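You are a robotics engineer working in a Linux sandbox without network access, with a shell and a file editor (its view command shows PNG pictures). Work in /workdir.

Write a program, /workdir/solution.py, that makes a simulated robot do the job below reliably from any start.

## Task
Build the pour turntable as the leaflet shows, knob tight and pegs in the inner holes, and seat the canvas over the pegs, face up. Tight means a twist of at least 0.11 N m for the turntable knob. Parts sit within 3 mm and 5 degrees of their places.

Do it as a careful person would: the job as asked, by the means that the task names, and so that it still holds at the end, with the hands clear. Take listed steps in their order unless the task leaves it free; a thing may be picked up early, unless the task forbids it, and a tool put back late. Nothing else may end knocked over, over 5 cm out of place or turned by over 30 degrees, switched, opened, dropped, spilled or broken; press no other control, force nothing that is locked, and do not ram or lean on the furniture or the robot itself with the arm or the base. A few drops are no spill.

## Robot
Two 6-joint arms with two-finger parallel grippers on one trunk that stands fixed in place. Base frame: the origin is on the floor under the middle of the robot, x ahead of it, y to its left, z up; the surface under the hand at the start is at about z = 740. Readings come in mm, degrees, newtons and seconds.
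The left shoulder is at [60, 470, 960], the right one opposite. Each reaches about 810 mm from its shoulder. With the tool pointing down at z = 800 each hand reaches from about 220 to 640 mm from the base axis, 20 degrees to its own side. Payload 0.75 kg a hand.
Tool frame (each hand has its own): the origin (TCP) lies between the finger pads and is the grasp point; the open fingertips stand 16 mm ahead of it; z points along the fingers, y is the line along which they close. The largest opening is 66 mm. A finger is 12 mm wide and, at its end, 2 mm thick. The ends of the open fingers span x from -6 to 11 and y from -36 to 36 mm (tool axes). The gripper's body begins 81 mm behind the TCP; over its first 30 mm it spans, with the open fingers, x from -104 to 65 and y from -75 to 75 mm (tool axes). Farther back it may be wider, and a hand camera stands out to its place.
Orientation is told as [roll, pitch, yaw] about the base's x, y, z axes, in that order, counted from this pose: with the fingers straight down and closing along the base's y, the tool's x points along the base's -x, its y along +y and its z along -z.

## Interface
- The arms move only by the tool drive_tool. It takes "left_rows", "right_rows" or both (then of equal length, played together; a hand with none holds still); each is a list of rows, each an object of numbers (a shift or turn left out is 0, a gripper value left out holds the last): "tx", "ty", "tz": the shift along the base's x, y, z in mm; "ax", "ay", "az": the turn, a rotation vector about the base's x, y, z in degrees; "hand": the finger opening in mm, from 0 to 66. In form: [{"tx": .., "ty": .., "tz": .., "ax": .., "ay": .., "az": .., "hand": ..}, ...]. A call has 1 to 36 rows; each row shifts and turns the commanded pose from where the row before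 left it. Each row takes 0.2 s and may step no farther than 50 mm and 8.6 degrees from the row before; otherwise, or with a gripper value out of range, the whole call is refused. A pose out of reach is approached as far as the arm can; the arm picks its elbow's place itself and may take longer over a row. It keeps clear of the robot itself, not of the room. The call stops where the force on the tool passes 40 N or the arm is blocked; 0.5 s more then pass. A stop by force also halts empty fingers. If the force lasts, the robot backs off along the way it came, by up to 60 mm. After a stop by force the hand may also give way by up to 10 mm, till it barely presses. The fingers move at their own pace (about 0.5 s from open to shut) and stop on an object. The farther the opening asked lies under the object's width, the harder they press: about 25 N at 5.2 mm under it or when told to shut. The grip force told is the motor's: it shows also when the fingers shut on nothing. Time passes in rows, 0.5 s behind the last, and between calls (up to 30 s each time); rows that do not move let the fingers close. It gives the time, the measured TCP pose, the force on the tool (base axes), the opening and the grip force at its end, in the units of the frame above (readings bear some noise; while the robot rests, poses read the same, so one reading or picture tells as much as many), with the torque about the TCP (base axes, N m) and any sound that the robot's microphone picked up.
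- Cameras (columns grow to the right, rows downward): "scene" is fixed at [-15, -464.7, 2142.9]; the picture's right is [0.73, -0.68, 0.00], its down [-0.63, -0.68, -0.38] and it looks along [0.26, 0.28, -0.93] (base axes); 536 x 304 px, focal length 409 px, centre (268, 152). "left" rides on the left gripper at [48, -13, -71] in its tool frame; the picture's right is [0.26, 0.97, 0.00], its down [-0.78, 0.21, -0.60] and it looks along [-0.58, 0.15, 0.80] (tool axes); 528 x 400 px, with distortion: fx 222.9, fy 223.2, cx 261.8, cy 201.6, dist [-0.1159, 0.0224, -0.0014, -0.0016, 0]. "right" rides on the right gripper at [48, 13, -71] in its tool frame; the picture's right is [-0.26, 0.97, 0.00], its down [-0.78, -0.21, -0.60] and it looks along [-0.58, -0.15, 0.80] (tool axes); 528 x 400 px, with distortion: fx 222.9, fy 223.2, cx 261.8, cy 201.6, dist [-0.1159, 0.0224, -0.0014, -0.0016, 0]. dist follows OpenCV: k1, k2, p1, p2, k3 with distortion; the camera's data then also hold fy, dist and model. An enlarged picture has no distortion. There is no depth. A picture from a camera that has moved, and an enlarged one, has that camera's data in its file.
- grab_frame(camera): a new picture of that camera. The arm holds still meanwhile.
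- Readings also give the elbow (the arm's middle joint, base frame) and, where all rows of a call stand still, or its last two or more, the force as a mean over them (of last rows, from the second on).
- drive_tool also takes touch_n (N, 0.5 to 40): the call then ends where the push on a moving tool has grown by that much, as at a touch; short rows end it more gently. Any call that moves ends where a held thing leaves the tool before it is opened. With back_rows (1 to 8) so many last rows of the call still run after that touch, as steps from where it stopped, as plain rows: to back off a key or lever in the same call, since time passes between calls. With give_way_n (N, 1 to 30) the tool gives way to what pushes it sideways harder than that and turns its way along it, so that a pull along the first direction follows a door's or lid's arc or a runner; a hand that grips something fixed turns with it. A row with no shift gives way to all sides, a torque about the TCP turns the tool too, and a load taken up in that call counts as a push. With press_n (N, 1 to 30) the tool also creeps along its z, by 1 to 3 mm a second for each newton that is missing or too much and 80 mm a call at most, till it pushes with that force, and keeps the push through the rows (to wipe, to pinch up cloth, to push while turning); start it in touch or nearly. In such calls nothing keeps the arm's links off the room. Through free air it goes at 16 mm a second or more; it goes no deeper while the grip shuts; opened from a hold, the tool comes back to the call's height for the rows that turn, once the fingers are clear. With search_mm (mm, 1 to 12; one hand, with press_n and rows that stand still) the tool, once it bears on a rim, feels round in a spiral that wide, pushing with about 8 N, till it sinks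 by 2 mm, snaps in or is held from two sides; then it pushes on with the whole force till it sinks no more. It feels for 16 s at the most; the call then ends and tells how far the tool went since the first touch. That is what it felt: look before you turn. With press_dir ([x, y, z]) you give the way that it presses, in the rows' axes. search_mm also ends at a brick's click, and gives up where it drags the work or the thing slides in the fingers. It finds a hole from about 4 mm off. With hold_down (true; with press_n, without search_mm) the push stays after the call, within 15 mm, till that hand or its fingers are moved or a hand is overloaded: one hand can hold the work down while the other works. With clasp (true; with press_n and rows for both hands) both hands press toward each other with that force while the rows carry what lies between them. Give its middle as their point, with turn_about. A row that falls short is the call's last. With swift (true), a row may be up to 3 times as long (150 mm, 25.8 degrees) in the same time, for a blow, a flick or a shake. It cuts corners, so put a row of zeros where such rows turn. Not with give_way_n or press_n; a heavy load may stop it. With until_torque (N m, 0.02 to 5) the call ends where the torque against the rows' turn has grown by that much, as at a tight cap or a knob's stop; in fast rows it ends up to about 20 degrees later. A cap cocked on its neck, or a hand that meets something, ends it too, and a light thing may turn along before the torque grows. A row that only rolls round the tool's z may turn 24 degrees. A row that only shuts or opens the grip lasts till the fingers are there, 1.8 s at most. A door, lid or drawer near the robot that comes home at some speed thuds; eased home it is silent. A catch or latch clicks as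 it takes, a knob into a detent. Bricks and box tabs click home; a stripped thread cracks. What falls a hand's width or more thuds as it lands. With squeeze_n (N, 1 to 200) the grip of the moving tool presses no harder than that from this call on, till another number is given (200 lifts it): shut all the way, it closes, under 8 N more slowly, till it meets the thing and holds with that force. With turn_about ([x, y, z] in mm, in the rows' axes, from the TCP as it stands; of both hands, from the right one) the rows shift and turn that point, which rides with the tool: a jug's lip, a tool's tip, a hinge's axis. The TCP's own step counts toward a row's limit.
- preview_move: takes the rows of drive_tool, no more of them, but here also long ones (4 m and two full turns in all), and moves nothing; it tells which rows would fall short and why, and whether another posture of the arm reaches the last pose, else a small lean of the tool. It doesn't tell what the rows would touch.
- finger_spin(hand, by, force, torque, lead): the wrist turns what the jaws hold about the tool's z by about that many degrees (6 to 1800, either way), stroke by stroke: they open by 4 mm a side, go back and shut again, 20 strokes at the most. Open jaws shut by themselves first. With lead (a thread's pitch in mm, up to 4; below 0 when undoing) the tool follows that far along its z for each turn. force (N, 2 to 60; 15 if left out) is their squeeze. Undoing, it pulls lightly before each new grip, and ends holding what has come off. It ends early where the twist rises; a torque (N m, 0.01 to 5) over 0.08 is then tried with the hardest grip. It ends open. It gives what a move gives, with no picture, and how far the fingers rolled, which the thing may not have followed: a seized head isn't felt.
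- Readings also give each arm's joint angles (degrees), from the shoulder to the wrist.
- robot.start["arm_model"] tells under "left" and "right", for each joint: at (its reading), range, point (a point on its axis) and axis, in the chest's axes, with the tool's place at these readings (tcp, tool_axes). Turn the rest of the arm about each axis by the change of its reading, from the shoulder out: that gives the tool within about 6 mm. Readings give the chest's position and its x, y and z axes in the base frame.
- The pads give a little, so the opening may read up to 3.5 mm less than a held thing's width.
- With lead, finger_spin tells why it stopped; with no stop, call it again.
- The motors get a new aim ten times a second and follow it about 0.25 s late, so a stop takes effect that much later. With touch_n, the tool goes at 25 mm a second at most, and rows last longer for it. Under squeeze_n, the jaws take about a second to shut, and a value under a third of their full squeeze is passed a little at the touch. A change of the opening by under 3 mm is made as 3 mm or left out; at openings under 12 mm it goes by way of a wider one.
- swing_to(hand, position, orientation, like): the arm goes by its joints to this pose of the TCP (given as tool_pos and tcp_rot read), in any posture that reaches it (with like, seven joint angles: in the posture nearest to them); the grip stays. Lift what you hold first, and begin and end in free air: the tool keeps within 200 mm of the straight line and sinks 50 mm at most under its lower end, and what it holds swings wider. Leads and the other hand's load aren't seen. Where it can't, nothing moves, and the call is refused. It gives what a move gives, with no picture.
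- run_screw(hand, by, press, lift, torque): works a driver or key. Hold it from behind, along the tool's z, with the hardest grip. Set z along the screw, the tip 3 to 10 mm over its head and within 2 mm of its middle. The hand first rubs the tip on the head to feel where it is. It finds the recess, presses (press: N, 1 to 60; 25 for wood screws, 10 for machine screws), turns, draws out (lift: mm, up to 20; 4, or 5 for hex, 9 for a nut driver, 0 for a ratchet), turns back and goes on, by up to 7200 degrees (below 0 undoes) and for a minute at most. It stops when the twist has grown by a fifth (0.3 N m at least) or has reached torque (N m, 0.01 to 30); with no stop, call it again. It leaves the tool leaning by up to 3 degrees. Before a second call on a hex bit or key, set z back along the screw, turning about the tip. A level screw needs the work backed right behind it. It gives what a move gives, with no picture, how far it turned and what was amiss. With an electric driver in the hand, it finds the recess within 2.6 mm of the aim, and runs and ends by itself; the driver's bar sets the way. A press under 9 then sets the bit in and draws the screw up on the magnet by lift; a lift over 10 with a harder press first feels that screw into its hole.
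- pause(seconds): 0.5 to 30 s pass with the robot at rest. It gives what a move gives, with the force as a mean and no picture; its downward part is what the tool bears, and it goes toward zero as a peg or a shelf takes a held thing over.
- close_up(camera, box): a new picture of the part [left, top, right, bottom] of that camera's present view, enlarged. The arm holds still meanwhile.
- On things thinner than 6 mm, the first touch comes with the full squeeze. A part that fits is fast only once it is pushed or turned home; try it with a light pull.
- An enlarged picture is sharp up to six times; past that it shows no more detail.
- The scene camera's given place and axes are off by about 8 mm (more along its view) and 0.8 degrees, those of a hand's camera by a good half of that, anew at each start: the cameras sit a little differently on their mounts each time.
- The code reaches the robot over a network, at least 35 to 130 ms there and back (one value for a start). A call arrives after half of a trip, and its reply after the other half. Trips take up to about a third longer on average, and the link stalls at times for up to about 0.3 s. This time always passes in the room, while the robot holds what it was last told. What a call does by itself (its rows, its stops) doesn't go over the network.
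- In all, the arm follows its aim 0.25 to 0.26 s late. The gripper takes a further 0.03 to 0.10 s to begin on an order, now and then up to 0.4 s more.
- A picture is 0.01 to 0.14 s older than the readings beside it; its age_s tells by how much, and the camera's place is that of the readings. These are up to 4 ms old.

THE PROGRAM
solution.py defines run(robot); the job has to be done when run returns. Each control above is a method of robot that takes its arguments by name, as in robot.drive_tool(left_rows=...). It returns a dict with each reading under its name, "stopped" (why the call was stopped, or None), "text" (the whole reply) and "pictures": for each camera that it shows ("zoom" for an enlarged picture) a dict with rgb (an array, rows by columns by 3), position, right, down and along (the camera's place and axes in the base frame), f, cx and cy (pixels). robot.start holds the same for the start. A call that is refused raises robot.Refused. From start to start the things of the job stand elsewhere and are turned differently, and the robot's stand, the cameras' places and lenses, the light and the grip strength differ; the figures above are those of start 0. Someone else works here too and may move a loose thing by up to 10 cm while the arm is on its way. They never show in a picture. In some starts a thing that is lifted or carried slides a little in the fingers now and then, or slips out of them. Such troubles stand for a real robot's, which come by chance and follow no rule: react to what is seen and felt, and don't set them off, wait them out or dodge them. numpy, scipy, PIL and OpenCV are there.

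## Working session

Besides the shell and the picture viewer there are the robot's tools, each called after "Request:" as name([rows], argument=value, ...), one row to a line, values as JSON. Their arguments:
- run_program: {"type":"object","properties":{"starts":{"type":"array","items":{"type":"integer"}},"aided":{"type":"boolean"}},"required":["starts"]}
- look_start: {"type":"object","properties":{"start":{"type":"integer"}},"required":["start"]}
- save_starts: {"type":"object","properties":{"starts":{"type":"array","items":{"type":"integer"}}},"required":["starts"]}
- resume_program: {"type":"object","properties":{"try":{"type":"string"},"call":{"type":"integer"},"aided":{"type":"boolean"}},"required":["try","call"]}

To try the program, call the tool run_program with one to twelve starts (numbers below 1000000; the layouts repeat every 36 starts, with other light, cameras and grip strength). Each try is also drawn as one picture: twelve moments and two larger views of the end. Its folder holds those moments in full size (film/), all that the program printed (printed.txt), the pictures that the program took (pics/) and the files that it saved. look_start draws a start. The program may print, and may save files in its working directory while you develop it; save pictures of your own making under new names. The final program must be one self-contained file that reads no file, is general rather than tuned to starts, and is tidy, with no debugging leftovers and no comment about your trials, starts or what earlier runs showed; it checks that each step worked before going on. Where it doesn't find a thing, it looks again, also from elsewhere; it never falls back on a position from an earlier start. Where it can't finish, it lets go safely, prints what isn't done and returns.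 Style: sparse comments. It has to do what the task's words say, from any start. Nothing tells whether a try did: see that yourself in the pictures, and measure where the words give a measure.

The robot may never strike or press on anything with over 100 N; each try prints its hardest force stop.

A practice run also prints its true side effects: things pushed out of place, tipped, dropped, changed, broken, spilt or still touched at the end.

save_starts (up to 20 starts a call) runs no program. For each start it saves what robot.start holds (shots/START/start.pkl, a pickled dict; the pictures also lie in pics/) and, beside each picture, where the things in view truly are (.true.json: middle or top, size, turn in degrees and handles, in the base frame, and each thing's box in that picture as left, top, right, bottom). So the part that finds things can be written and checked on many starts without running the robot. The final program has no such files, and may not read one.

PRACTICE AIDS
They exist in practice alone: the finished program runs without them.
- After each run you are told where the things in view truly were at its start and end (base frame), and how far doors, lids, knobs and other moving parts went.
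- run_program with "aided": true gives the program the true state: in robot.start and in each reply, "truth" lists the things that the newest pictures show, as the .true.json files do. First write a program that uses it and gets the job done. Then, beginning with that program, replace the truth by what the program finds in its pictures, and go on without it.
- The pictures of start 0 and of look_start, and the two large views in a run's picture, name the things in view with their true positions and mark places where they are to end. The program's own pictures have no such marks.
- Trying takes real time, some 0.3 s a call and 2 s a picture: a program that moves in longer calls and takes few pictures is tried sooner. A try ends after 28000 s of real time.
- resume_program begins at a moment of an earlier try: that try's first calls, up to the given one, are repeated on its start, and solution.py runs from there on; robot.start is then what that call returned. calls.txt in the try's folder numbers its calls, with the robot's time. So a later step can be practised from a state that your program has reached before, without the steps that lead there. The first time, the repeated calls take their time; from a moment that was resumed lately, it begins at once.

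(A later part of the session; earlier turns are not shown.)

```bash
cd /workdir && cat src/i_job.py
```

```text
# ---------------------------------------------------------------- building the turntable

# Height of each part's underside on the spindle, and the part that it is lined up with.
STACK = {'bearing': (29, 'base'), 'hub': (40.7, 'base'), 'blue arm': (67.4, 'hub'), 'silver arm': (67.4, 'blue arm'),
         'collar': (79.4, 'base'), 'knob': (101, 'base')}
ROUND = ('bearing', 'collar', 'peg')
STROKE = 145 * DEG
# The twist to be read at the knob: twice what counts as tight, and the wrist's friction on top.
TIGHT = 0.27


def around_hole(x):
    return np.vstack([circle(4.5, 12, 8, x)[0], [(x + dx, y, 12) for dx in (-30, 30) for y in (-10, 10)]])


class Builder(Handler):
    def prepare(self):
        for arm in self.arms:
            arm.glide([arm.joints(shift(z=max(1020 - arm.pose[2, 3], 0)) @ arm.pose), arm.park], hand=OPEN)
        for arm in self.arms:
            arm.swing(arm.park)
        base, canvas = self.part['base'], self.part['canvas']
        self.search([base, canvas])
        self.calibrate(self.right, [(base, 240), (base, 220), (base, 240), (base, 200), (base, 240)])
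        self.calibrate(self.left, [(canvas, 300), (canvas, 280), (base, 260), (canvas, 280), (base, 240)])
        self.place_battens()
        self.part['battens'].checked = True
        with contextlib.suppress(Trouble):
            self.search([thing for thing in self.world.things if thing.kind in LOOSE])

    def look_near(self, arm, T, thing, sigma, focus=None):
        """Measure a part of the turntable from pose T, or from as near to it as the held thing allows."""
        bodies, views = self.world.bodies(), []
        for dx, dy in itertools.product(range(-90, 91, 30), repeat=2):
            q = arm.joints(shift(dx, dy) @ T)
            if arm.strain(q) < np.inf and self.room(arm, arm.tool(q), bodies, 12, load=arm.load) > 10:
                views.append((np.hypot(dx, dy) / 100 + 4 * max(0.55 - self.shows(arm, q, thing, focus), 0), q))
        views = [q for cost, q in sorted(views, key=lambda view: view[0])[:2] if cost < 2.1]
        for q in views + [None]:
            if q is not None:
                self.go(arm, q=q)
            elif not self.go_view(arm, thing, 220, focus=focus):
                break
            sight = self.see(arm, thing, sigma, focus=focus)
            if sight:
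                level = shift(*sight.pose[:2, 3], thing.pose[2, 3]) @ spin(z=yaw_of(sight.pose))
                mark = Mark(level, np.r_[sigma[:2], spread(0, 60, 60, 0.6)[2:]])
                self.world.add_view(mark, arm, sight.q, sight.seen, sight.info)
                self.world.adjust()
                self.follow(thing, mark.pose)
                top = apply(mark.pose, (0, 0, thing.shape.high[2]))
                return shift(*top[:2], thing.pose[2, 3]) @ spin(z=yaw_of(mark.pose))
        return None

    def find_turntable(self, arm):
        """Look for the base, and for the way in which what is on it is turned."""
        base = self.part['base']
        thing = next((self.part[kind] for kind in ('blue arm', 'hub') if self.is_on(self.part[kind])), base)
        tried = []
        for attempt in range(4):
            if attempt == 2 or not base.known:
                base.forget()
                self.search([base])
            if self.go_view(arm, thing, 230, unlike=tried):
                tried.append(arm.want)
                widest = 0 if thing is base else 84 if thing.kind != 'hub' and not self.is_on(self.part['silver arm']) else 36
                turns = sorted(range(-widest, widest + 1, 12), key=abs)
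                sigma = spread(1, 0.1 if thing is base else 6, 5, 0.6)
                sight = self.see(arm, thing, None, [(thing.pose @ spin(z=a * DEG), sigma) for a in turns], enough=0.6)
                if sight:
                    return self.follow(thing, sight.pose)
        raise Trouble('the turntable could not be made out')

    def follow(self, thing, T):
        """Take over the place and the turn that were measured on a part of the turntable."""
        base, hub = self.part['base'], self.part['hub']
        if thing is not base:
            hub.local = hub.local @ spin(z=wrap(yaw_of(T) - yaw_of(thing.pose)))
        if thing is base or norm(T[:2, 3] - base.pose[:2, 3]) > 1.5:
            base.rest(shift(*T[:2, 3], TABLE) @ spin(z=yaw_of(base.pose)))
            base.checked = True

    def seats(self, kind):
        """The poses in which a part may sit on the spindle, with their costs."""
        height, support = STACK[kind]
        yaws = {'blue arm': range(0, 360, 90), 'silver arm': (90, 270)}.get(kind, range(0, 360, 15))
        T = shift(*self.part['base'].pose[:2, 3], TABLE + height) @ spin(z=yaw_of(self.part[support].pose))
        return [(0, T @ spin(z=yaw * DEG)) for yaw in yaws]

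    def base_spot(self):
        """Where the base should stand so that both arms reach it, and the loose things in its way there."""
        base, shoulders = self.part['base'], [arm.shoulder[:2] for arm in self.arms]
        loose = [thing for thing in self.world.standing() if thing.kind in LOOSE and thing.mark]
        room = self.free_room([thing for thing in self.world.things if thing in loose or thing is base or thing.holder])
        start = base.pose[:2, 3]
        spots = np.array([start, *itertools.product(range(280, 600, 8), range(-330, 100, 8))])
        way = spots - start
        cost = ((np.maximum(norm(spots - shoulders[1]) - 530, 0) / 22) ** 2 + norm(way) / 100 + (norm(way) > 0)
                + (np.maximum(norm(spots - shoulders[0]) - 660, 0) / 50) ** 2 + (np.maximum(360 - spots[:, 0], 0) / 30) ** 2)
        cost += 100 * (room(start + np.linspace(0, 1, 20)[:, None, None] * way).min(0) < min(88, room(start) - 2))
        for kind, wanted in (('canvas', 180), ('leaflet', 135)):
            if self.part[kind].mark:
                P = apply(inv(self.part[kind].pose), np.c_[spots, np.full(len(spots), self.part[kind].pose[2, 3] + 5)])
                cost += (np.maximum(wanted - self.part[kind].shape.solids[0].distance(P), 0) / 20) ** 2
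        blocked = []
        for thing in loose:
            P = apply(thing.pose, thing.shape.cloud)[:, None, :2] - start
            along = np.clip((P * way).sum(2) / (norm(way) ** 2 + 1e-9), 0, 1)
            blocked.append((norm(P - along[..., None] * way).min(0) < np.minimum(95, norm(P).min() - 2)))
            cost += 1.5 * blocked[-1] + 0.5 * (norm(P - way).min(0) < 125)
        k = cost.argmin()
        return spots[k], [thing for thing, hit in zip(loose, blocked) if hit[k]]

    def place_base(self):
        """Slide the base, which is too heavy to lift, to where the knob and the canvas can be put on."""
        base = self.part['base']
        for _ in range(10):
            if not base.checked:
                self.inspect(base)
            start, (spot, blockers) = base.pose[:2, 3], self.base_spot()
            if norm(spot - start) < 12:
                return
            if blockers:
                self.move_aside(blockers[0], self.arms if blockers[0].kind == 'peg' else [self.right], (start, spot))
                continue
            goals = [(8 * (1 - share), shift(*(spot - start) * share) @ base.pose) for share in (1, 0.7, 0.4)]
            hold = self.plan(base, goals, self.arms, 0, limit=40)
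            if hold is None:
                break
            self.take(base, hold)
            arm = hold.arm
            arm.straight(shift(*(hold.goal[:2, 3] - base.pose[:2, 3])) @ arm.tool(arm.want), 6)
            base.rest(self.resting(base, base.pose))
            self.release(arm, hold.opening, stand_off(base))
        raise Trouble('the base could not be brought within reach')

    def lay_ready(self):
        """Fetch the knob into the right hand's reach while the cross of arms is not yet in the way."""
        knob = self.part['knob']
        if knob.known and self.plan(knob, self.seats('knob'), [self.right], 35) is None:
            with contextlib.suppress(Trouble):
                self.move_aside(knob, [self.right])

    def turn_table(self, angle):
        """Turn the cross of arms by the end of one of them."""
        centre, best = self.part['base'].pose[:3, 3], (np.inf,)
        turned = lambda a: shift(*centre) @ spin(z=a) @ shift(*-centre)
        bars = [bar for bar in (self.part['blue arm'], self.part['silver arm']) if self.is_on(bar)]
        riders = [thing for thing in self.world.things if thing in bars or thing.holder in bars]
        bodies, pegs = self.world.bodies(riders), self.world.bodies(set(self.world.things) - set(riders) | set(bars))
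        for bar, end, x, lean, arm in itertools.product(bars, (0, np.pi), (122, 58), (0, 15, 30), self.arms):
            for flip in (0, np.pi):
                R = facing(yaw_of(bar.pose) + end + flip, lean * np.cos(flip) * DEG)
                T = pinch(R, apply(bar.pose @ spin(z=end), (x, 0, 7)), bar.pose[2, 3])
                cost = max(self.effort(arm, turned(angle * t) @ T, bodies, 44, 50, 0) for t in (0, 0.33, 0.67, 1))
                roll = arm.joints(turned(angle) @ T)[5] - arm.joints(T)[5]
                if cost < best[0] and abs(roll) < np.pi and self.room(arm, T, pegs, 9, 20) > 4:
                    best = (cost, arm, T)
        if best[0] > 50:
            raise Trouble('the turntable cannot be turned')
        _, arm, T = best
        self.go(arm, T @ shift(z=-55), width=44)
        arm.straight(T @ shift(z=-30), 5)
        if arm.creep(T, PINCH, T[:3, 2], pace=3) < 3 and arm.fingers(14) > 16.5:
            start = arm.tool(arm.want)
            arm.play([arm.joints(turned(a) @ start) for a in np.linspace(0, angle, int(abs(angle) / (2.5 * DEG)) + 2)[1:]])
            self.part['hub'].local = self.part['hub'].local @ spin(z=wrap(yaw_of(arm.pose) - yaw_of(T)))
        self.release(arm, 44, 55)
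        self.find_turntable(arm)

    @staticmethod
    def is_on(thing):
        return isinstance(thing.holder, Thing)

    def best_turn(self, plan, angles):
        """The Hold that a plan gives, and the turn of the cross that it needs first."""
        hub, best = self.part['hub'], (np.inf, None, 0)
        start = hub.local
        for angle in angles if self.is_on(self.part['blue arm']) else (0,):
            extra = (angle != 0) * 3 + abs(angle) / 90
            if extra + 3 < best[0]:
                hub.local = start if angle == 0 else start @ spin(z=angle * DEG)
                hold = plan()
                if hold and hold.cost + extra < best[0]:
                    best = (hold.cost + extra, hold, angle * DEG)
        hub.local = start
        return best[1:]

    def fetch(self, thing, goals, arms, rise):
        """Pick a thing up so that it can be put at one of the goals; make room or shift it if there is no such hold."""
        angles = (0, 30, -30, 60, -60, 90, -90) + (135, -135, 180) * (thing.kind == 'peg')
        for _ in range(7):
            if not thing.checked:
                self.inspect(thing)
            hold, angle = self.best_turn(lambda: self.plan(thing, goals(), arms, rise), angles)
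            if hold and not angle:
                self.pick(thing, hold)
                return hold
            if hold is None:
                hold, angle = self.best_turn(lambda: self.aside_plan(thing, arms), (0, 25, -25, 45))
            if angle:
                self.turn_table(np.clip(angle, -np.pi / 2, np.pi / 2))
            else:
                self.move_aside(thing, arms)
        raise Trouble(f'there is no way to bring the {thing.kind} to its place')

    def fit_on(self, hold, support, entry, focus=None, enough=3.0):
        """Line the held thing up with a part of the turntable and lower it to its goal, which is returned."""
        arm, thing, relative = hold.arm, hold.arm.held, inv(support.pose) @ hold.goal
        over = lambda goal: shift(z=entry + 25) @ goal @ inv(thing.local)
        sigma = spread(0.3, 0.1, 1.5, 0.5) if support.kind == 'base' else spread(1, 4, 1.5, 0.5)
        for _ in range(4):
            found = self.look_near(arm, over(support.pose @ relative), support, sigma, focus)
            if found is None:
                self.find_turntable(arm)
                continue
            goal = found @ relative
            self.go(arm, over(goal))
            self.see_held(arm)
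            height = self.sink(arm, goal, entry, 5, enough)
            seating = thing.kind == 'peg' and height < enough
            for force in (14, 21) if seating else ():
                arm.press(thing.local[:3, 3], force)
                self.check_grip(arm)
                height = thing.pose[2, 3] - goal[2, 3]
                if height < 0.5:
                    break
            arm.ease()
            if seating:
                self.see_held(arm)
                height = max(height, thing.pose[2, 3] - goal[2, 3] - 1.5) + 10 * (tilt_of(thing.pose) > 9 * DEG)
            if height < 3:
                return goal
            arm.straight(over(shift(*(thing.pose - goal)[:2, 3]) @ goal), 5)
            self.see_held(arm)
        raise Trouble(f'the {thing.kind} does not go into its place')

    def fell_at(self, thing, place):
        return thing.mark is not None and norm(thing.pose[:2, 3] - place[:2]) < 12

    def confirm(self, arm, thing):
        """See a part that should now be on the turntable, from elsewhere too if need be."""
        tried = []
        for again in (False, True, True):
            if again and self.go_view(arm, thing, 190, unlike=tried):
                tried.append(arm.want)
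            if sight := self.see(arm, thing, spread(1.5, 0.1 if thing.kind in ROUND else 2, 2.5, 2.5)):
                return sight
        thing.forget()
        raise Trouble(f'the {thing.kind} is not on the turntable')

    def stack(self, kind):
        thing, base, arm, (seat, support) = self.part[kind], self.part['base'], self.right, STACK[kind]
        holder = self.part['hub'] if 'arm' in kind else base
        if not base.checked:
            self.find_turntable(arm)
        if self.fell_at(thing, base.pose[:3, 3]):
            goal = thing.pose
            self.go_view(arm, thing, 220)
        else:
            hold = self.fetch(thing, lambda: self.seats(kind), self.arms, TIP_TOP - seat + 25)
            arm, goal = hold.arm, self.fit_on(hold, self.part[support], TIP_TOP - seat)
        thing.fix(holder, inv(holder.pose) @ shift(*base.pose[:2, 3], TABLE + seat) @ spin(z=yaw_of(goal)))
        thing.checked = True
        if arm.held:
            self.release(arm, arm.opening, TIP_TOP - seat + 20)
        seen = self.confirm(arm, thing).pose
        if seen[2, 3] - TABLE - seat > 4 or tilt_of(seen) > 5 * DEG:
            thing.local = inv(holder.pose) @ seen
            raise Trouble(f'the {kind} has not gone all the way down')

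    def start_knob(self):
        """Set the knob on the spindle and give it most of a turn."""
        knob, base, arm = self.part['knob'], self.part['base'], self.right
        hold = self.fetch(knob, lambda: self.seats('knob'), [arm], 35)
        goal = min((T for _, T in self.seats('knob')), key=lambda T: abs(arm.joints(T @ inv(knob.local))[5] + 135 * DEG))
        goal = self.fit_on(hold._replace(goal=goal), base, 0)
        start = arm.tool(arm.want) @ knob.local
        arm.play([arm.joints(shift(z=-a / 360) @ start @ spin(z=-a * DEG) @ inv(knob.local)) for a in range(8, 273, 8)], level=True)
        knob.fix(base, shift(z=goal[2, 3] - TABLE))
        arm.held = None
        arm.fingers(46)

    def twist(self, arm):
        """Turn the gripped knob through one stroke, in small steps once it resists. True if it is tight."""
        while not arm.roll(STROKE, until_torque=0.12):
            if 'torque' not in arm.stopped:
                raise Trouble(f'the hand was stopped at the knob: {arm.stopped}')
            slack = 0
            while slack < 8 and arm.want[5] < HIGH[5]:
                arm.roll(arm.want[5] + 1.5 * DEG)
                if arm.torque[2] > TIGHT:
                    return True
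                slack += arm.torque[2] < 0.14
            if arm.want[5] > STROKE - 10 * DEG:
                break
        return False

    def tighten(self):
        knob, base, arm = self.part['knob'], self.part['base'], self.right
        if self.fell_at(knob, base.pose[:3, 3]):
            knob.fix(base, shift(z=STACK['knob'][0]))
        if not self.is_on(knob):
            self.start_knob()
        over = lambda: pose(facing(yaw_of(arm.pose) + np.pi), knob.pose[:3, 3] + 14 * UP)
        if norm(arm.pose[:3, 3] - over()[:3, 3]) > 20:
            self.go(arm, q=np.r_[arm.joints(shift(z=40) @ over())[:5], -STROKE], width=46)
        for _ in range(12):
            arm.roll(-STROKE)
            sight = self.see(arm, knob, spread(0.7, 0.1, 1.5, 1.5))
            if sight is None or tilt_of(sight.pose) > 4 * DEG:
                self.release(arm, 50, 50)
                knob.forget()
                raise Trouble('the knob has not taken the thread')
            self.follow(base, sight.pose)
            knob.local = shift(z=sight.pose[2, 3] - TABLE)
            arm.creep(over(), PINCH * UP)
            arm.settle(over(), PINCH * UP)
            tight = 29 < arm.fingers(0) < 36 and self.twist(arm)
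            arm.fingers(46)
            if tight:
                self.release(arm, 46, 50)
                if knob.local[2, 3] > 97:
                    raise Trouble('the knob jams before it is down on the collar')
                return self.find_turntable(arm)
        raise Trouble('the knob does not get tight')

    def free_holes(self):
        holes = [(self.part[kind], x) for kind in ('blue arm', 'silver arm') for x in (-INNER_HOLE, INNER_HOLE)]
        return [(bar, x) for bar, x in holes if not any(peg.holder is bar and peg.local[0, 3] * x > 0 for peg in self.pegs)]

    def set_peg(self, peg):
        place = lambda hole: apply(hole[0].pose, (hole[1], 0, 0))
        hole = next((hole for hole in self.free_holes() if self.fell_at(peg, place(hole))), None)
        if hole:
            arm = min(self.arms, key=lambda arm: norm(place(hole) - arm.shoulder))
            self.go_view(arm, peg, 200)
        else:
            goals = lambda: [(0, bar.pose @ shift(x, 0, 12 - STEM) @ spin(z=yaw * DEG))
                             for bar, x in self.free_holes() for yaw in range(0, 360, 20)]
            hold = self.fetch(peg, goals, self.arms, 35)
            arm, hole = hold.arm, min(self.free_holes(), key=lambda hole: norm(place(hole) - hold.goal[:3, 3]))
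            self.fit_on(hold, hole[0], STEM, around_hole(hole[1]), 6)
        peg.fix(hole[0], shift(hole[1], 0, 12 - STEM))
        if arm.held:
            self.release(arm, arm.opening, 50)
        self.press_home(arm, peg)

    def press_home(self, arm, peg):
        """Measure a peg against the arm that it is in, and press it again while it stands proud or askew."""
        bar, local = peg.holder, peg.local
        for force in (20, 28, None):
            sight = self.confirm(arm, peg)
            below = self.see(arm, bar, spread(1, 3, 1.5, 0.6), focus=around_hole(local[0, 3]))
            if below:
                self.follow(bar, below.pose)
            off, info = gap((below or bar).pose @ local, sight.pose)[3:], sight.info[3:, 3:]
            proud = info[2] @ off / info[2, 2] if below else off[2] - 2
            _log('PROUD', round(proud, 1), off, round(tilt_of(sight.pose) / DEG, 1))  # DEV
            if proud < 2.2 and tilt_of(sight.pose) < 4 * DEG:
                return
            holds = self.holds(peg, self.arms)
            if force is None or not holds:
                raise Trouble('a peg does not go home')
            arm = holds[0].arm
            self.take(peg, holds[0])
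            arm.press(peg.local[:3, 3], force)
            arm.ease()
            peg.fix(bar, local)
            self.release(arm, arm.opening, 50)

    def set_pegs(self):
        """Set the pegs one by one; one that gives trouble waits until the others are in."""
        for peg in [peg for peg in self.pegs if self.is_on(peg) and peg.doubtful]:
            arm = min(self.arms, key=lambda arm: norm(peg.middle - arm.shoulder))
            self.go_view(arm, peg, 190)
            self.press_home(arm, peg)
            peg.doubtful = False
        while loose := [peg for peg in self.pegs if not self.is_on(peg)]:
            peg = min(loose, key=lambda peg: (peg.doubtful, not peg.known, peg.known and -peg.pose[1, 3]))
            peg.doubtful = True
            self.set_peg(peg)
            peg.doubtful = False
```

```bash
cd /workdir && cat src/j_canvas.py
```

```text
# ---------------------------------------------------------------- the canvas

# The pegs' shoulders over the arms' undersides; the canvas's height on its way; how far the fingers reach under it.
PEG_TOP, CARRY, BITE = 36.0, 140.0, 32.0
PINS = np.array([(s, t, 0) for s, t in SIGNS]) * INNER_HOLE / np.sqrt(2)
EdgeHold = collections.namedtuple('EdgeHold', 'cost side roll pitch home goal')


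def edge_grip(side, roll, pitch=0, under=None):
    """The tool's pose, from the canvas, at the middle of an edge: shut, or open with a finger so far under the edge."""
    edge = spin(z=side * DEG) @ shift(x=-101.5, z=8.5 if under is None else -under)
    lower_finger = shift(x=0 if under is None else -OPEN / 2)
    return edge @ pose(facing(0, (pitch - 90) * DEG)) @ lower_finger @ spin(z=roll * DEG) @ shift(x=-PAD, z=BITE - 16)


def carried(T):
    return shift(*T[:2, 3], TABLE + CARRY) @ spin(z=yaw_of(T))


def is_seated(T, goal, within):
    off = apply(inv(goal) @ T, PINS)
    return np.abs(off[:, 2]).max() < within and norm(off.mean(0)[:2]) < within


class Job(Builder):
    """The left hand carries the canvas by an edge while the right hand's camera watches from above."""

    edge = None

    def canvas_plan(self):
        """The best EdgeHold for carrying the canvas level from where it is onto the pegs."""
        canvas, arm, best = self.part['canvas'], self.left, EdgeHold(25, *[None] * 5)
        bodies = self.world.bodies([canvas])
        for side, roll, pitch in itertools.product(range(0, 360, 90), (-90, 90), (14, 20)):
            tool, grip = canvas.pose @ edge_grip(side, roll, pitch, 4), edge_grip(side, roll)
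            cost = self.effort(arm, tool, bodies, OPEN, 70, 0) + (pitch - 14) / 4
            for quarter in range(4) if cost < best.cost else ():
                goal = self.part['blue arm'].pose @ shift(z=PEG_TOP) @ spin(z=(45 + 90 * quarter) * DEG)
                way = between(carried(canvas.pose) @ grip, carried(goal) @ grip, 9)
                joints = np.array([arm.joints(T) for T in [tool] + way])
                total = (cost + max(map(arm.strain, joints)) + self.effort(arm, goal @ grip, bodies, OPEN, 3, 30)
                         + self.effort(arm, goal @ edge_grip(side, roll, 14, 12), bodies, OPEN, 60, 0))
                if (total < best.cost and np.abs(np.diff(joints, axis=0)).max() < 50 * DEG
                        and min(self.room(arm, T, bodies, 20, 17, (canvas.shape, inv(grip))) for T in way) > 10):
                    best = EdgeHold(total, side, roll, pitch, canvas.pose, goal)
        return None if best.goal is None else best

    def line_up(self):
        """Turn the cross until the canvas can be brought onto it."""
        for _ in range(4):
            edge, angle = self.best_turn(self.canvas_plan, (0, 10, -10, 20, -20, 30, -30, 40, -40))
            if edge is None:
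                break
            if not angle:
                return edge
            self.turn_table(angle)
        raise Trouble('there is no way to carry the canvas to the pegs')

    def lift_canvas(self):
        canvas, arm, edge = self.part['canvas'], self.left, self.edge
        opened, grip = edge_grip(edge.side, edge.roll, edge.pitch, 4), edge_grip(edge.side, edge.roll)
        for back in (110, 60):
            self.go(arm, canvas.pose @ opened @ shift(z=-back), width=OPEN)
            sight = self.see(arm, canvas, spread(1, 1, 2, 2))
            if sight is None or norm(gap(canvas.pose, sight.pose)[3:]) > 15:
                canvas.checked = False
                raise Trouble('the canvas is no longer where it was')
            if canvas.mark:
                self.learn(arm, canvas, sight)
        T = sight.pose @ opened
        if arm.creep(T, PINCH, T[:3, 2], pace=4) > 5 or not 9 < arm.fingers(0) < 20:
            self.release(arm, OPEN, 70)
            canvas.checked = False
            raise Trouble('the fingers did not get hold of the canvas')
        canvas.fix(arm, inv(grip))
        arm.held, arm.grip = canvas, 12
        self.carry(sight.pose, 5)

    def carry(self, T, pace=8):
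        """Take the canvas to the height for carrying, above pose T."""
        arm = self.left
        moved = arm.straight(carried(T) @ inv(arm.held.local), pace)
        self.check_grip(arm)
        if not moved:
            raise Trouble(f'the left hand was stopped: {arm.stopped}')

    def watch_canvas(self):
        canvas = self.part['canvas']
        for slack in (1, 3):
            if sight := self.see(self.right, canvas, spread(2, 2, 3, 4) * slack):
                canvas.local = inv(canvas.holder.pose) @ sight.pose
                return sight.pose
        raise Trouble('the canvas cannot be made out')

    def measure_seat(self):
        """The canvas's place on the pegs, as the right hand's camera has it."""
        sights = [self.see(self.right, self.part[kind], spread(1, 3, 1.5, 0.6)) for kind in ('blue arm', 'silver arm')]
        if not all(sights):
            self.part['base'].checked = False
            raise Trouble('the turntable is no longer as it was')
        yaw = yaw_of(self.edge.goal)
        yaw += np.mean([wrap(yaw_of(sight.pose) - yaw - np.pi / 4, np.pi / 2) for sight in sights])
        return shift(*np.mean([apply(sight.pose, (0, 0, PEG_TOP)) for sight in sights], axis=0)) @ spin(z=yaw)

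    def lower_canvas(self, goal):
        canvas, arm = self.part['canvas'], self.left
        for offset in ((0, 0), (1.5, 1.5), (-1.5, -1.5), (1.5, -1.5), (-1.5, 1.5)):
            self.carry(goal)
            for height in (22, 13, -2):
                self.watch_canvas()
                arm.creep(shift(*offset, height) @ goal @ inv(canvas.local), canvas.local[:3, 3], guided=9 * (height < 0), pace=2)
                self.check_grip(arm)
            if is_seated(self.watch_canvas(), goal, 3.5):
                return
        raise Trouble('the canvas does not go down over the pegs')

    def seat_canvas(self):
        canvas, bar, arm = self.part['canvas'], self.part['blue arm'], self.left
        if not self.is_on(canvas):
            if not self.part['base'].checked:
                self.find_turntable(self.right)
            self.inspect(canvas)
            self.edge = self.line_up()
        self.go_view(self.right, bar, 290, slant=10)
        self.right.stays = True
        self.lift_canvas()
        self.carry(self.edge.home)
        goal = self.measure_seat()
        self.lower_canvas(goal)
        canvas.fix(bar, inv(bar.pose) @ canvas.pose)
        arm.held = None
        arm.fingers(OPEN)
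        arm.straight(canvas.pose @ edge_grip(self.edge.side, self.edge.roll, 14, 12), 5)
        arm.straight(arm.tool(arm.want) @ shift(z=-60))
        if not is_seated(self.watch_canvas(), goal, 3):
            raise Trouble('the canvas does not lie flat on the pegs')

    def lay_canvas_back(self):
        canvas, arm, edge = self.part['canvas'], self.left, self.edge
        self.carry(canvas.pose)
        self.carry(edge.home)
        arm.straight(edge.home @ edge_grip(edge.side, edge.roll, edge.pitch, 4), 3)
        canvas.rest(edge.home)
        self.release(arm, OPEN, 70)

    def empty_hands(self):
        """Put down whatever a step that went wrong has left in the hands."""
        for arm in self.arms:
            thing = arm.held
            if thing is self.part['canvas']:
                self.lay_canvas_back()
            elif thing:
                bodies, spots = self.world.bodies(), self.free_spots(thing, [arm])
                costs = [cost + self.effort(arm, T @ inv(thing.local), bodies, arm.opening, 30, 45) for cost, T in spots]
                fits = min(costs, default=np.inf) < np.inf
                self.set_down(arm, spots[np.argmin(costs)][1] if fits else arm.source @ thing.local)
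        self.right.stays = False

    def attempt(self, step, tries):
        """Repeat a step until it has worked."""
        for left in reversed(range(tries)):
            try:
                self.empty_hands()
                return step()
            except (Trouble, self.robot.Refused, np.linalg.LinAlgError) as trouble:
                if not left:
                    raise
                print(f'Trying again: {trouble}.')
                self.left.adrift = self.right.adrift = True

    def steps(self):
        return ([('looking the table over', self.prepare, 3), ('placing the base', self.place_base, 6),
                 ('laying the knob ready', self.lay_ready, 2)]
                + [(f'fitting the {kind}', functools.partial(self.stack, kind), 6) for kind in STACK if kind != 'knob']
                + [('tightening the knob', self.tighten, 6), ('setting the pegs', self.set_pegs, 12),
                   ('seating the canvas', self.seat_canvas, 6)])

    def let_go(self, arm):
        """Lower what the hand holds until something bears it, and open the fingers."""
        if arm.held:
            arm.creep(shift(z=TABLE - arm.pose[2, 3]) @ arm.pose, PINCH, pace=4)
            self.release(arm, OPEN, 50)

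    def finish(self):
        """Let go of everything and take the hands out of the way."""
        actions = [functools.partial(action, arm) for action in (self.let_go, self.go_park) for arm in self.arms]
        for action in [self.empty_hands] * 2 + actions:
                action()


def run(robot):
    job = Job(robot)
    steps = job.steps()
    try:
        while steps:
            job.attempt(*steps[0][1:])
            steps.pop(0)
        print('The turntable is built and the canvas is seated.')
    except Exception as trouble:
        print(f'Stopped: {trouble}. Not done: {", ".join(name for name, _, _ in steps)}.')
    job.finish()
```

```bash
cd /workdir && cat src/c_shapes.py src/e_world.py
```

```text
# ---------------------------------------------------------------- shapes

class Solid:
    """A convex body."""

    def __init__(self, corners):
        self.corners = np.array(corners, float)
        planes = np.unique(ConvexHull(self.corners).equations.round(5), axis=0)
        self.normals, self.offsets = planes[:, :3].T, planes[:, 3]

    def distance(self, P):
        return (P @ self.normals + self.offsets).max(-1)

    def blocks(self, eye, P, grow):
        a, b = eye @ self.normals + self.offsets - grow, P @ self.normals + self.offsets - grow
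        t = a / np.where(np.abs(a - b) < 1e-9, 1e-9, a - b)
        enter = np.where(a > 0, np.where(b < 0, t, 2), 0).max(1)
        return enter < np.where((a <= 0) & (b > 0), t, 1).min(1)


def circle(r, z, n, x=0.0, y=0.0):
    a = np.arange(n) * 2 * np.pi / n
    return np.c_[x + r * np.cos(a), y + r * np.sin(a), z + 0 * a], np.c_[-np.sin(a), np.cos(a), 0 * a]


def line(a, b, n):
    a, b = np.array(a, float), np.array(b, float)
    return a + (np.arange(n)[:, None] + 0.5) / n * (b - a), np.tile(unit(b - a), (n, 1))


def drum(r, z0, z1, top=None):
    n = 40 if r > 20 else 20
    return Solid(np.r_[circle(r, z0, n)[0], circle(top or r, z1, n)[0]])


def block(x, y, z):
    return Solid(list(itertools.product(x, y, z)))


class Shape:
    """Solids, and edges: rings (r, z, points, fillet[, x, y]), flanks (r, z0, z1, points), lines (a, b, points)."""

    def __init__(self, solids, rings=(), flanks=(), lines=()):
        self.solids, self.flanks = solids, flanks
        edges = [circle(*ring[:3], *ring[4:]) for ring in rings] + [line(*ends) for ends in lines]
        edges = edges or [(solid.corners, solid.corners) for solid in solids]
        self.P, self.D = (np.vstack(part) for part in zip(*edges))
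        self.fillet = np.zeros(len(self.P))
        fillets = [ring[3] for ring in rings for _ in range(ring[2])]
        self.fillet[:len(fillets)] = fillets
        self.cloud = np.vstack([self.P[::3]] + [solid.corners for solid in solids])
        self.radius, self.low, self.high = norm(self.cloud).max(), self.cloud.min(0), self.cloud.max(0)

    def hides(self, eye, P, grow):
        hidden = np.zeros(len(P), bool)
        for solid in self.solids:
            hidden |= solid.blocks(eye, P, grow)
        return hidden

    def edges_from(self, eye):
        """All edge points and their directions, and which of them show."""
        side = unit(np.cross(self.D, self.P - eye))
        facing = (side * (unit(self.P * (1, 1, 0)) + np.sign(self.fillet)[:, None] * UP)).sum(1)
        edges = [(self.P + (np.abs(self.fillet) * np.sign(facing))[:, None] * side, self.D)]
        shows = [(self.fillet == 0) | (np.abs(facing) > 0.95)]
        distance, bearing = norm(eye[:2]), np.arctan2(eye[1], eye[0])
        for (r, z0, z1, n), way in itertools.product(self.flanks, (-1, 1)):
            a = bearing + way * np.arccos(min(r / distance, 1))
            edges.append(line((r * np.cos(a), r * np.sin(a), z0), (r * np.cos(a), r * np.sin(a), z1), n))
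            shows.append(np.full(n, distance > 1.5 * r))
        P, D = (np.vstack(part) for part in zip(*edges))
        return P, D, np.concatenate(shows) & ~self.hides(eye, P, -0.25)

    def seen_from(self, eye):
        P, D, shows = self.edges_from(eye)
        return P[shows], D[shows]


def outline_of(corners, z, n):
    return [((*corners[i - 1], z), (*corners[i], z), n) for i in range(len(corners))]


SIGNS = ((1, 1), (1, -1), (-1, -1), (-1, 1))
TIP_TOP, INNER_HOLE, STEM, CANVAS_REST = 100.0, 92.8, 10.4, 45.0


def base_shape():
    return Shape([drum(79, 1, 18.8), drum(15, 10, 28.9), drum(5, 20, 91), drum(4, 88, 99)],
                 rings=[(77, 16.7, 120, 3), (77, 4.7, 60, -3), (15, 28.9, 30, 0), (3, TIP_TOP, 16, 0), (5, 91, 16, 0)],
                 flanks=[(5, 30, 88, 18), (80, 5, 16, 2)])


def ring_shape(r, bore):
    return Shape([drum(r, 0, 12)], [(r, 12, 60, 0), (r, 0, 60, 0), (bore, 12, 30, 0)], [(r, 1, 11, 6)])


def hub_shape(boss=27.0, flange=9.0, top=27.0, bore=5.4, near=11.3, far=18.5):
    lugs = [[(s * near, t * near), (s * far, t * near), (s * far, t * far), (s * near, t * far)] for s, t in SIGNS]
    return Shape([drum(55, 1, flange), drum(boss, 0, top)]
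                 + [block((s * near, s * far), (t * near, t * far), (20, 33)) for s, t in SIGNS],
                 rings=[(55, flange, 80, 0), (55, 1, 50, 0), (boss, top, 50, 0), (bore, top, 20, 0)],
                 flanks=[(boss, 12, 24, 4)], lines=[edge for lug in lugs for edge in outline_of(lug, 33, 4)])


def bar_shape(notch_up, notch=10.5, bore=6.0, hole=4.5, inner=INNER_HOLE, outer=118.2):
    top = 6 if notch_up else 12
    lines = []
    for s, t in SIGNS:
        lines += [((s * notch, t * 10, z), (s * 130, t * 10, z), n) for z, n in ((12, 30), (0, 12))]
    for s in (-1, 1):
        lines += [((s * 130, -10, 12), (s * 130, 10, 12), 8), ((-notch, s * 10, top), (notch, s * 10, top), 6)]
        lines += [((s * notch, -10, 12), (s * notch, 10, 12), 8)] * notch_up
    solids = [block((s * notch, s * 130), (-10, 10), (0, 12)) for s in (-1, 1)]
    return Shape(solids + [block((-12, 12), (-10, 10), (top - 6, top))], lines=lines,
                 rings=[(bore, top, 24, 0)] + [(hole, 12, 20, 0, x, 0) for x in (-outer, -inner, inner, outer)])


def peg_shape(r=11.5, low=STEM, high=34.4, pin=40.9, thin=4.0, stem=4.0):
    return Shape([drum(r, low, high - 0.5), drum(thin, 0, pin), drum(thin, pin, 44, 0.5)],
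                 rings=[(r - 0.8, high - 0.8, 50, 0.8), (r, low, 50, 0), (thin, pin, 14, 0), (thin, high, 14, 0),
                        (stem, 1, 12, 0)],
                 flanks=[(r, 13, 31, 12), (thin, 35, 40, 3), (stem, 2, 9, 4)])


def canvas_shape(half=101.5, low=0.0, high=17.0):
    square = [(s * half, t * half) for s, t in SIGNS]
    return Shape([block((-half, half), (-half, half), (0, 17))],
                 lines=outline_of(square, high, 50) + outline_of(square, low, 25))


SHAPES = {
    'base': base_shape(),
    'bearing': ring_shape(17, 5.5),
    'hub': hub_shape(),
    'blue arm': bar_shape(True),
    'silver arm': bar_shape(False),
    'collar': ring_shape(13, 5.45),
    'knob': Shape([drum(17, 1.3, 12.5), drum(16, 12.5, 14, 15.7)],
                  [(15.7, 14, 60, 0), (17.05, 12.5, 60, 0.002), (17.05, 1.3, 60, 0)], [(17.05, 2, 11, 6)]),
    'peg': peg_shape(),
    'canvas': canvas_shape(),
    'battens': Shape([block((-110, 110), (s * 41, s * 59), (0, 45)) for s in (-1, 1)]),
    'rack': Shape([block((-100, 100), (-16, 16), (0, 15))]),
    'leaflet': Shape([Solid([(x, y, z) for y in (-215, 215) for x, z in ((-3, 0), (200, 0), (180, 270), (200, 270))])]),
    'platform': Shape([block((-300, 174), (-650, 650), (0, 119))]),  # with the room that the robot keeps from itself
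}

PAD = 4.5
# Along a finger: z, x from, x to, thickness.
FINGER = ((16, -0.5, 9.5, 2), (0, -6, 13, 7), (-20, -13, 17, 13), (-40, -20, 23, 21), (-76, -29, 29, 23))


def finger_edges(width):
    lines = []
    for s in (-1, 1):
        y = width / 2 + 0.2
        lines += [((0.6, s * y, 16), (8.4, s * y, 16), 8),
                  ((-1.09, s * (y + 0.19), 14), (-10.75, s * (y + 2.82), -14), 16),
                  ((9.8, s * (y + 2.14), 14), (14.4, s * (y + 12.33), -9), 16)]
    return Shape([], lines=lines)


@functools.lru_cache(None)
def finger_shape(width):
    return Shape([Solid([(x, s * (width / 2 + y), z) for z, x0, x1, thick in FINGER[i:i + 2]
                         for x in (x0, x1) for y in (0, thick)]) for s in (-1, 1) for i in range(4)])


@functools.lru_cache(None)
def hand_points(side, width):
    """Points on a hand's surface in its tool frame, and the extra room that each needs."""
    points = []
    for z, s in itertools.product((16, 11, 5, -2, -10, -20, -30, -42, -54, -66), (-1, 1)):
        x0, x1, thick = (np.interp(-z, [-row[0] for row in FINGER], [row[k] for row in FINGER]) for k in (1, 2, 3))
        points += [(x, s * (width / 2 + y), z, max(-z / 20, 0))
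                   for x in np.linspace(x0, x1, 3 if z > -25 else 5) for y in (0, thick)]
    for x, y, z in (((-32, 32), (-75, 75), (-78, -105)), ((-107, -50), (-25, 25), (-95, -142)),
                    ((40, 65), (-side * 27, side), (-62, -92)), ((-32, 32), (-32, 32), (-140, -235))):
        grid = [np.linspace(a, b, int(abs(b - a) / 18) + 2) for a, b in (x, y, z)]
        points += [(*p, 5) for p in itertools.product(*grid) if p[0] in x or p[1] in y or p[2] == z[0]]
    points = np.array(points)
    return points[:, :3], points[:, 3]


# ---------------------------------------------------------------- what is known of the room

def spread(tilt, yaw, across, height):
    """Standard deviations about and along the room's axes, from degrees and mm."""
    return np.array([tilt * DEG, tilt * DEG, yaw * DEG, across, across, height])


def turned_cov(R, sigma):
    """Covariance, in the axes R, of standard deviations that are given in the outer axes."""
    A = np.kron(np.eye(2), R.T)
    return A @ np.diag(np.square(sigma)) @ A.T


class Mark:
    """A thing's pose on the table for as long as it stays put, with every view of it."""

    def __init__(self, T, sigma):
        self.pose, self.first, self.cov = T, T, turned_cov(T[:3, :3], sigma)
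        self.prior = np.linalg.inv(self.cov)
        self.views = []


class Thing:
    def __init__(self, kind):
        self.kind, self.shape = kind, SHAPES[kind]
        self.mark = self.holder = self.local = None
        self.checked = self.doubtful = False
        self.bad_holds = []

    @property
    def known(self):
        return self.holder.known if isinstance(self.holder, Thing) else bool(self.mark or self.holder)

    @property
    def pose(self):
        return self.mark.pose if self.holder is None else self.holder.pose @ self.local

    @property
    def middle(self):
        return apply(self.pose, (0, 0, min(self.shape.high[2] / 2, 35)))

    def rest(self, T, sigma=spread(0.2, 60, 60, 0.4)):
        self.mark, self.holder, self.checked = Mark(T, sigma), None, False

    def fix(self, holder, local):
        self.mark, self.holder, self.local = None, holder, local

    def forget(self):
        self.mark, self.holder, self.checked = None, None, False


class SceneCamera:
    name, sigma = 'scene', np.array([0.8 * DEG] * 3 + [8, 8, 14])

    def __init__(self, data):
        self.told = axes_pose(data['right'], data['down'], data['along'], data['position'])
        self.errors = np.zeros(6)

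    def camera(self, q=None):
        return self.told @ step(self.errors)

    def twists(self, q):
        return frame_twists(self.camera())


def frame_twists(T):
    """The turn, and the shift at the room's origin, for each of a frame's six ways to move."""
    R = T[:3, :3].T
    return np.block([[R, np.cross(T[:3, 3], R)], [0 * R, R]])


class World:
    """The things' poses, and the errors of the arms and cameras, fitted to all views together."""

    def __init__(self, eyes):
        self.eyes, self.things, self.marks, self.finger_views = eyes, [], [], []
        ends = np.cumsum([len(eye.sigma) for eye in eyes])
        self.columns = {eye: np.arange(end - len(eye.sigma), end) for eye, end in zip(eyes, ends)}
        self.sigma = np.concatenate([eye.sigma for eye in eyes])
        self.cov = np.diag(self.sigma ** 2)

    @staticmethod
    def slopes(eye, q, T):
        """How a pose T, as the eye sees it, changes with the eye's errors."""
        twists, R = eye.twists(q), T[:3, :3]
        return -np.c_[twists[:, :3] @ R, (np.cross(twists[:, :3], T[:3, 3]) + twists[:, 3:]) @ R].T

    def doubt(self, eye, q, T):
        J, k = self.slopes(eye, q, T), self.columns[eye]
        return J @ self.cov[np.ix_(k, k)] @ J.T

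    def add_view(self, mark, eye, q, seen, info):
        if mark not in self.marks:
            self.marks.append(mark)
        mark.views.append((eye, q, seen, info))

    def adjust(self, rounds=3):
        n = len(self.sigma)
        for _ in range(rounds):
            H, g = np.zeros((n + 6 * len(self.marks),) * 2), np.zeros(n + 6 * len(self.marks))

            def add(k, J, miss, info):
                info = info / (1 + miss @ info @ miss / 25)
                H[np.ix_(k, k)] += J.T @ info @ J
                g[k] += J.T @ info @ miss

            H[:n, :n] = np.diag(self.sigma ** -2)
            g[:n] = np.concatenate([eye.errors for eye in self.eyes]) / self.sigma ** 2
            for arm, seen, info in self.finger_views:
                T = arm.pose
                add(self.columns[arm][-6:], self.slopes(arm, arm.q, T)[:, -6:], gap(seen, inv(arm.camera()) @ T), info)
            for i, mark in enumerate(self.marks):
                k = n + 6 * i + np.arange(6)
                H[np.ix_(k, k)] += mark.prior
                g[k] += mark.prior @ gap(mark.first, mark.pose)
                for eye, q, seen, info in mark.views:
                    add(np.r_[self.columns[eye], k], np.c_[self.slopes(eye, q, mark.pose), np.eye(6)],
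                        gap(seen, inv(eye.camera(q)) @ mark.pose), info)
            cov = np.linalg.inv(H)
            x = -cov @ g
            for eye in self.eyes:
                eye.errors = eye.errors + x[self.columns[eye]]
            for i, mark in enumerate(self.marks):
                k = slice(n + 6 * i, n + 6 * i + 6)
                mark.pose, mark.cov = mark.pose @ step(x[k]), cov[k, k]
        self.cov = cov[:n, :n]

    def standing(self, skip=()):
        return [thing for thing in self.things if thing.known and thing not in skip and not isinstance(thing.holder, Arm)]

    def bodies(self, skip=()):
        """What stands in the room, ready for clearances()."""
        return [(inv(thing.pose), thing.pose[:3, 3], thing.shape) for thing in self.standing(skip)]


def clearances(bodies, points, room, far):
    """The distance from the points to each body that is nearer than far."""
    found = [far]
    low, high = points.min(0), points.max(0)
    for into, origin, shape in bodies:
        if norm(origin - np.clip(origin, low, high)) < shape.radius + far + 5:
            P = apply(into, points)
            near = ((P > shape.low - far - 5) & (P < shape.high + far + 5)).all(1)
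            if near.any():
                found.append(min((solid.distance(P[near]) - room[near]).min() for solid in shape.solids))
    return np.minimum(found, far)
```

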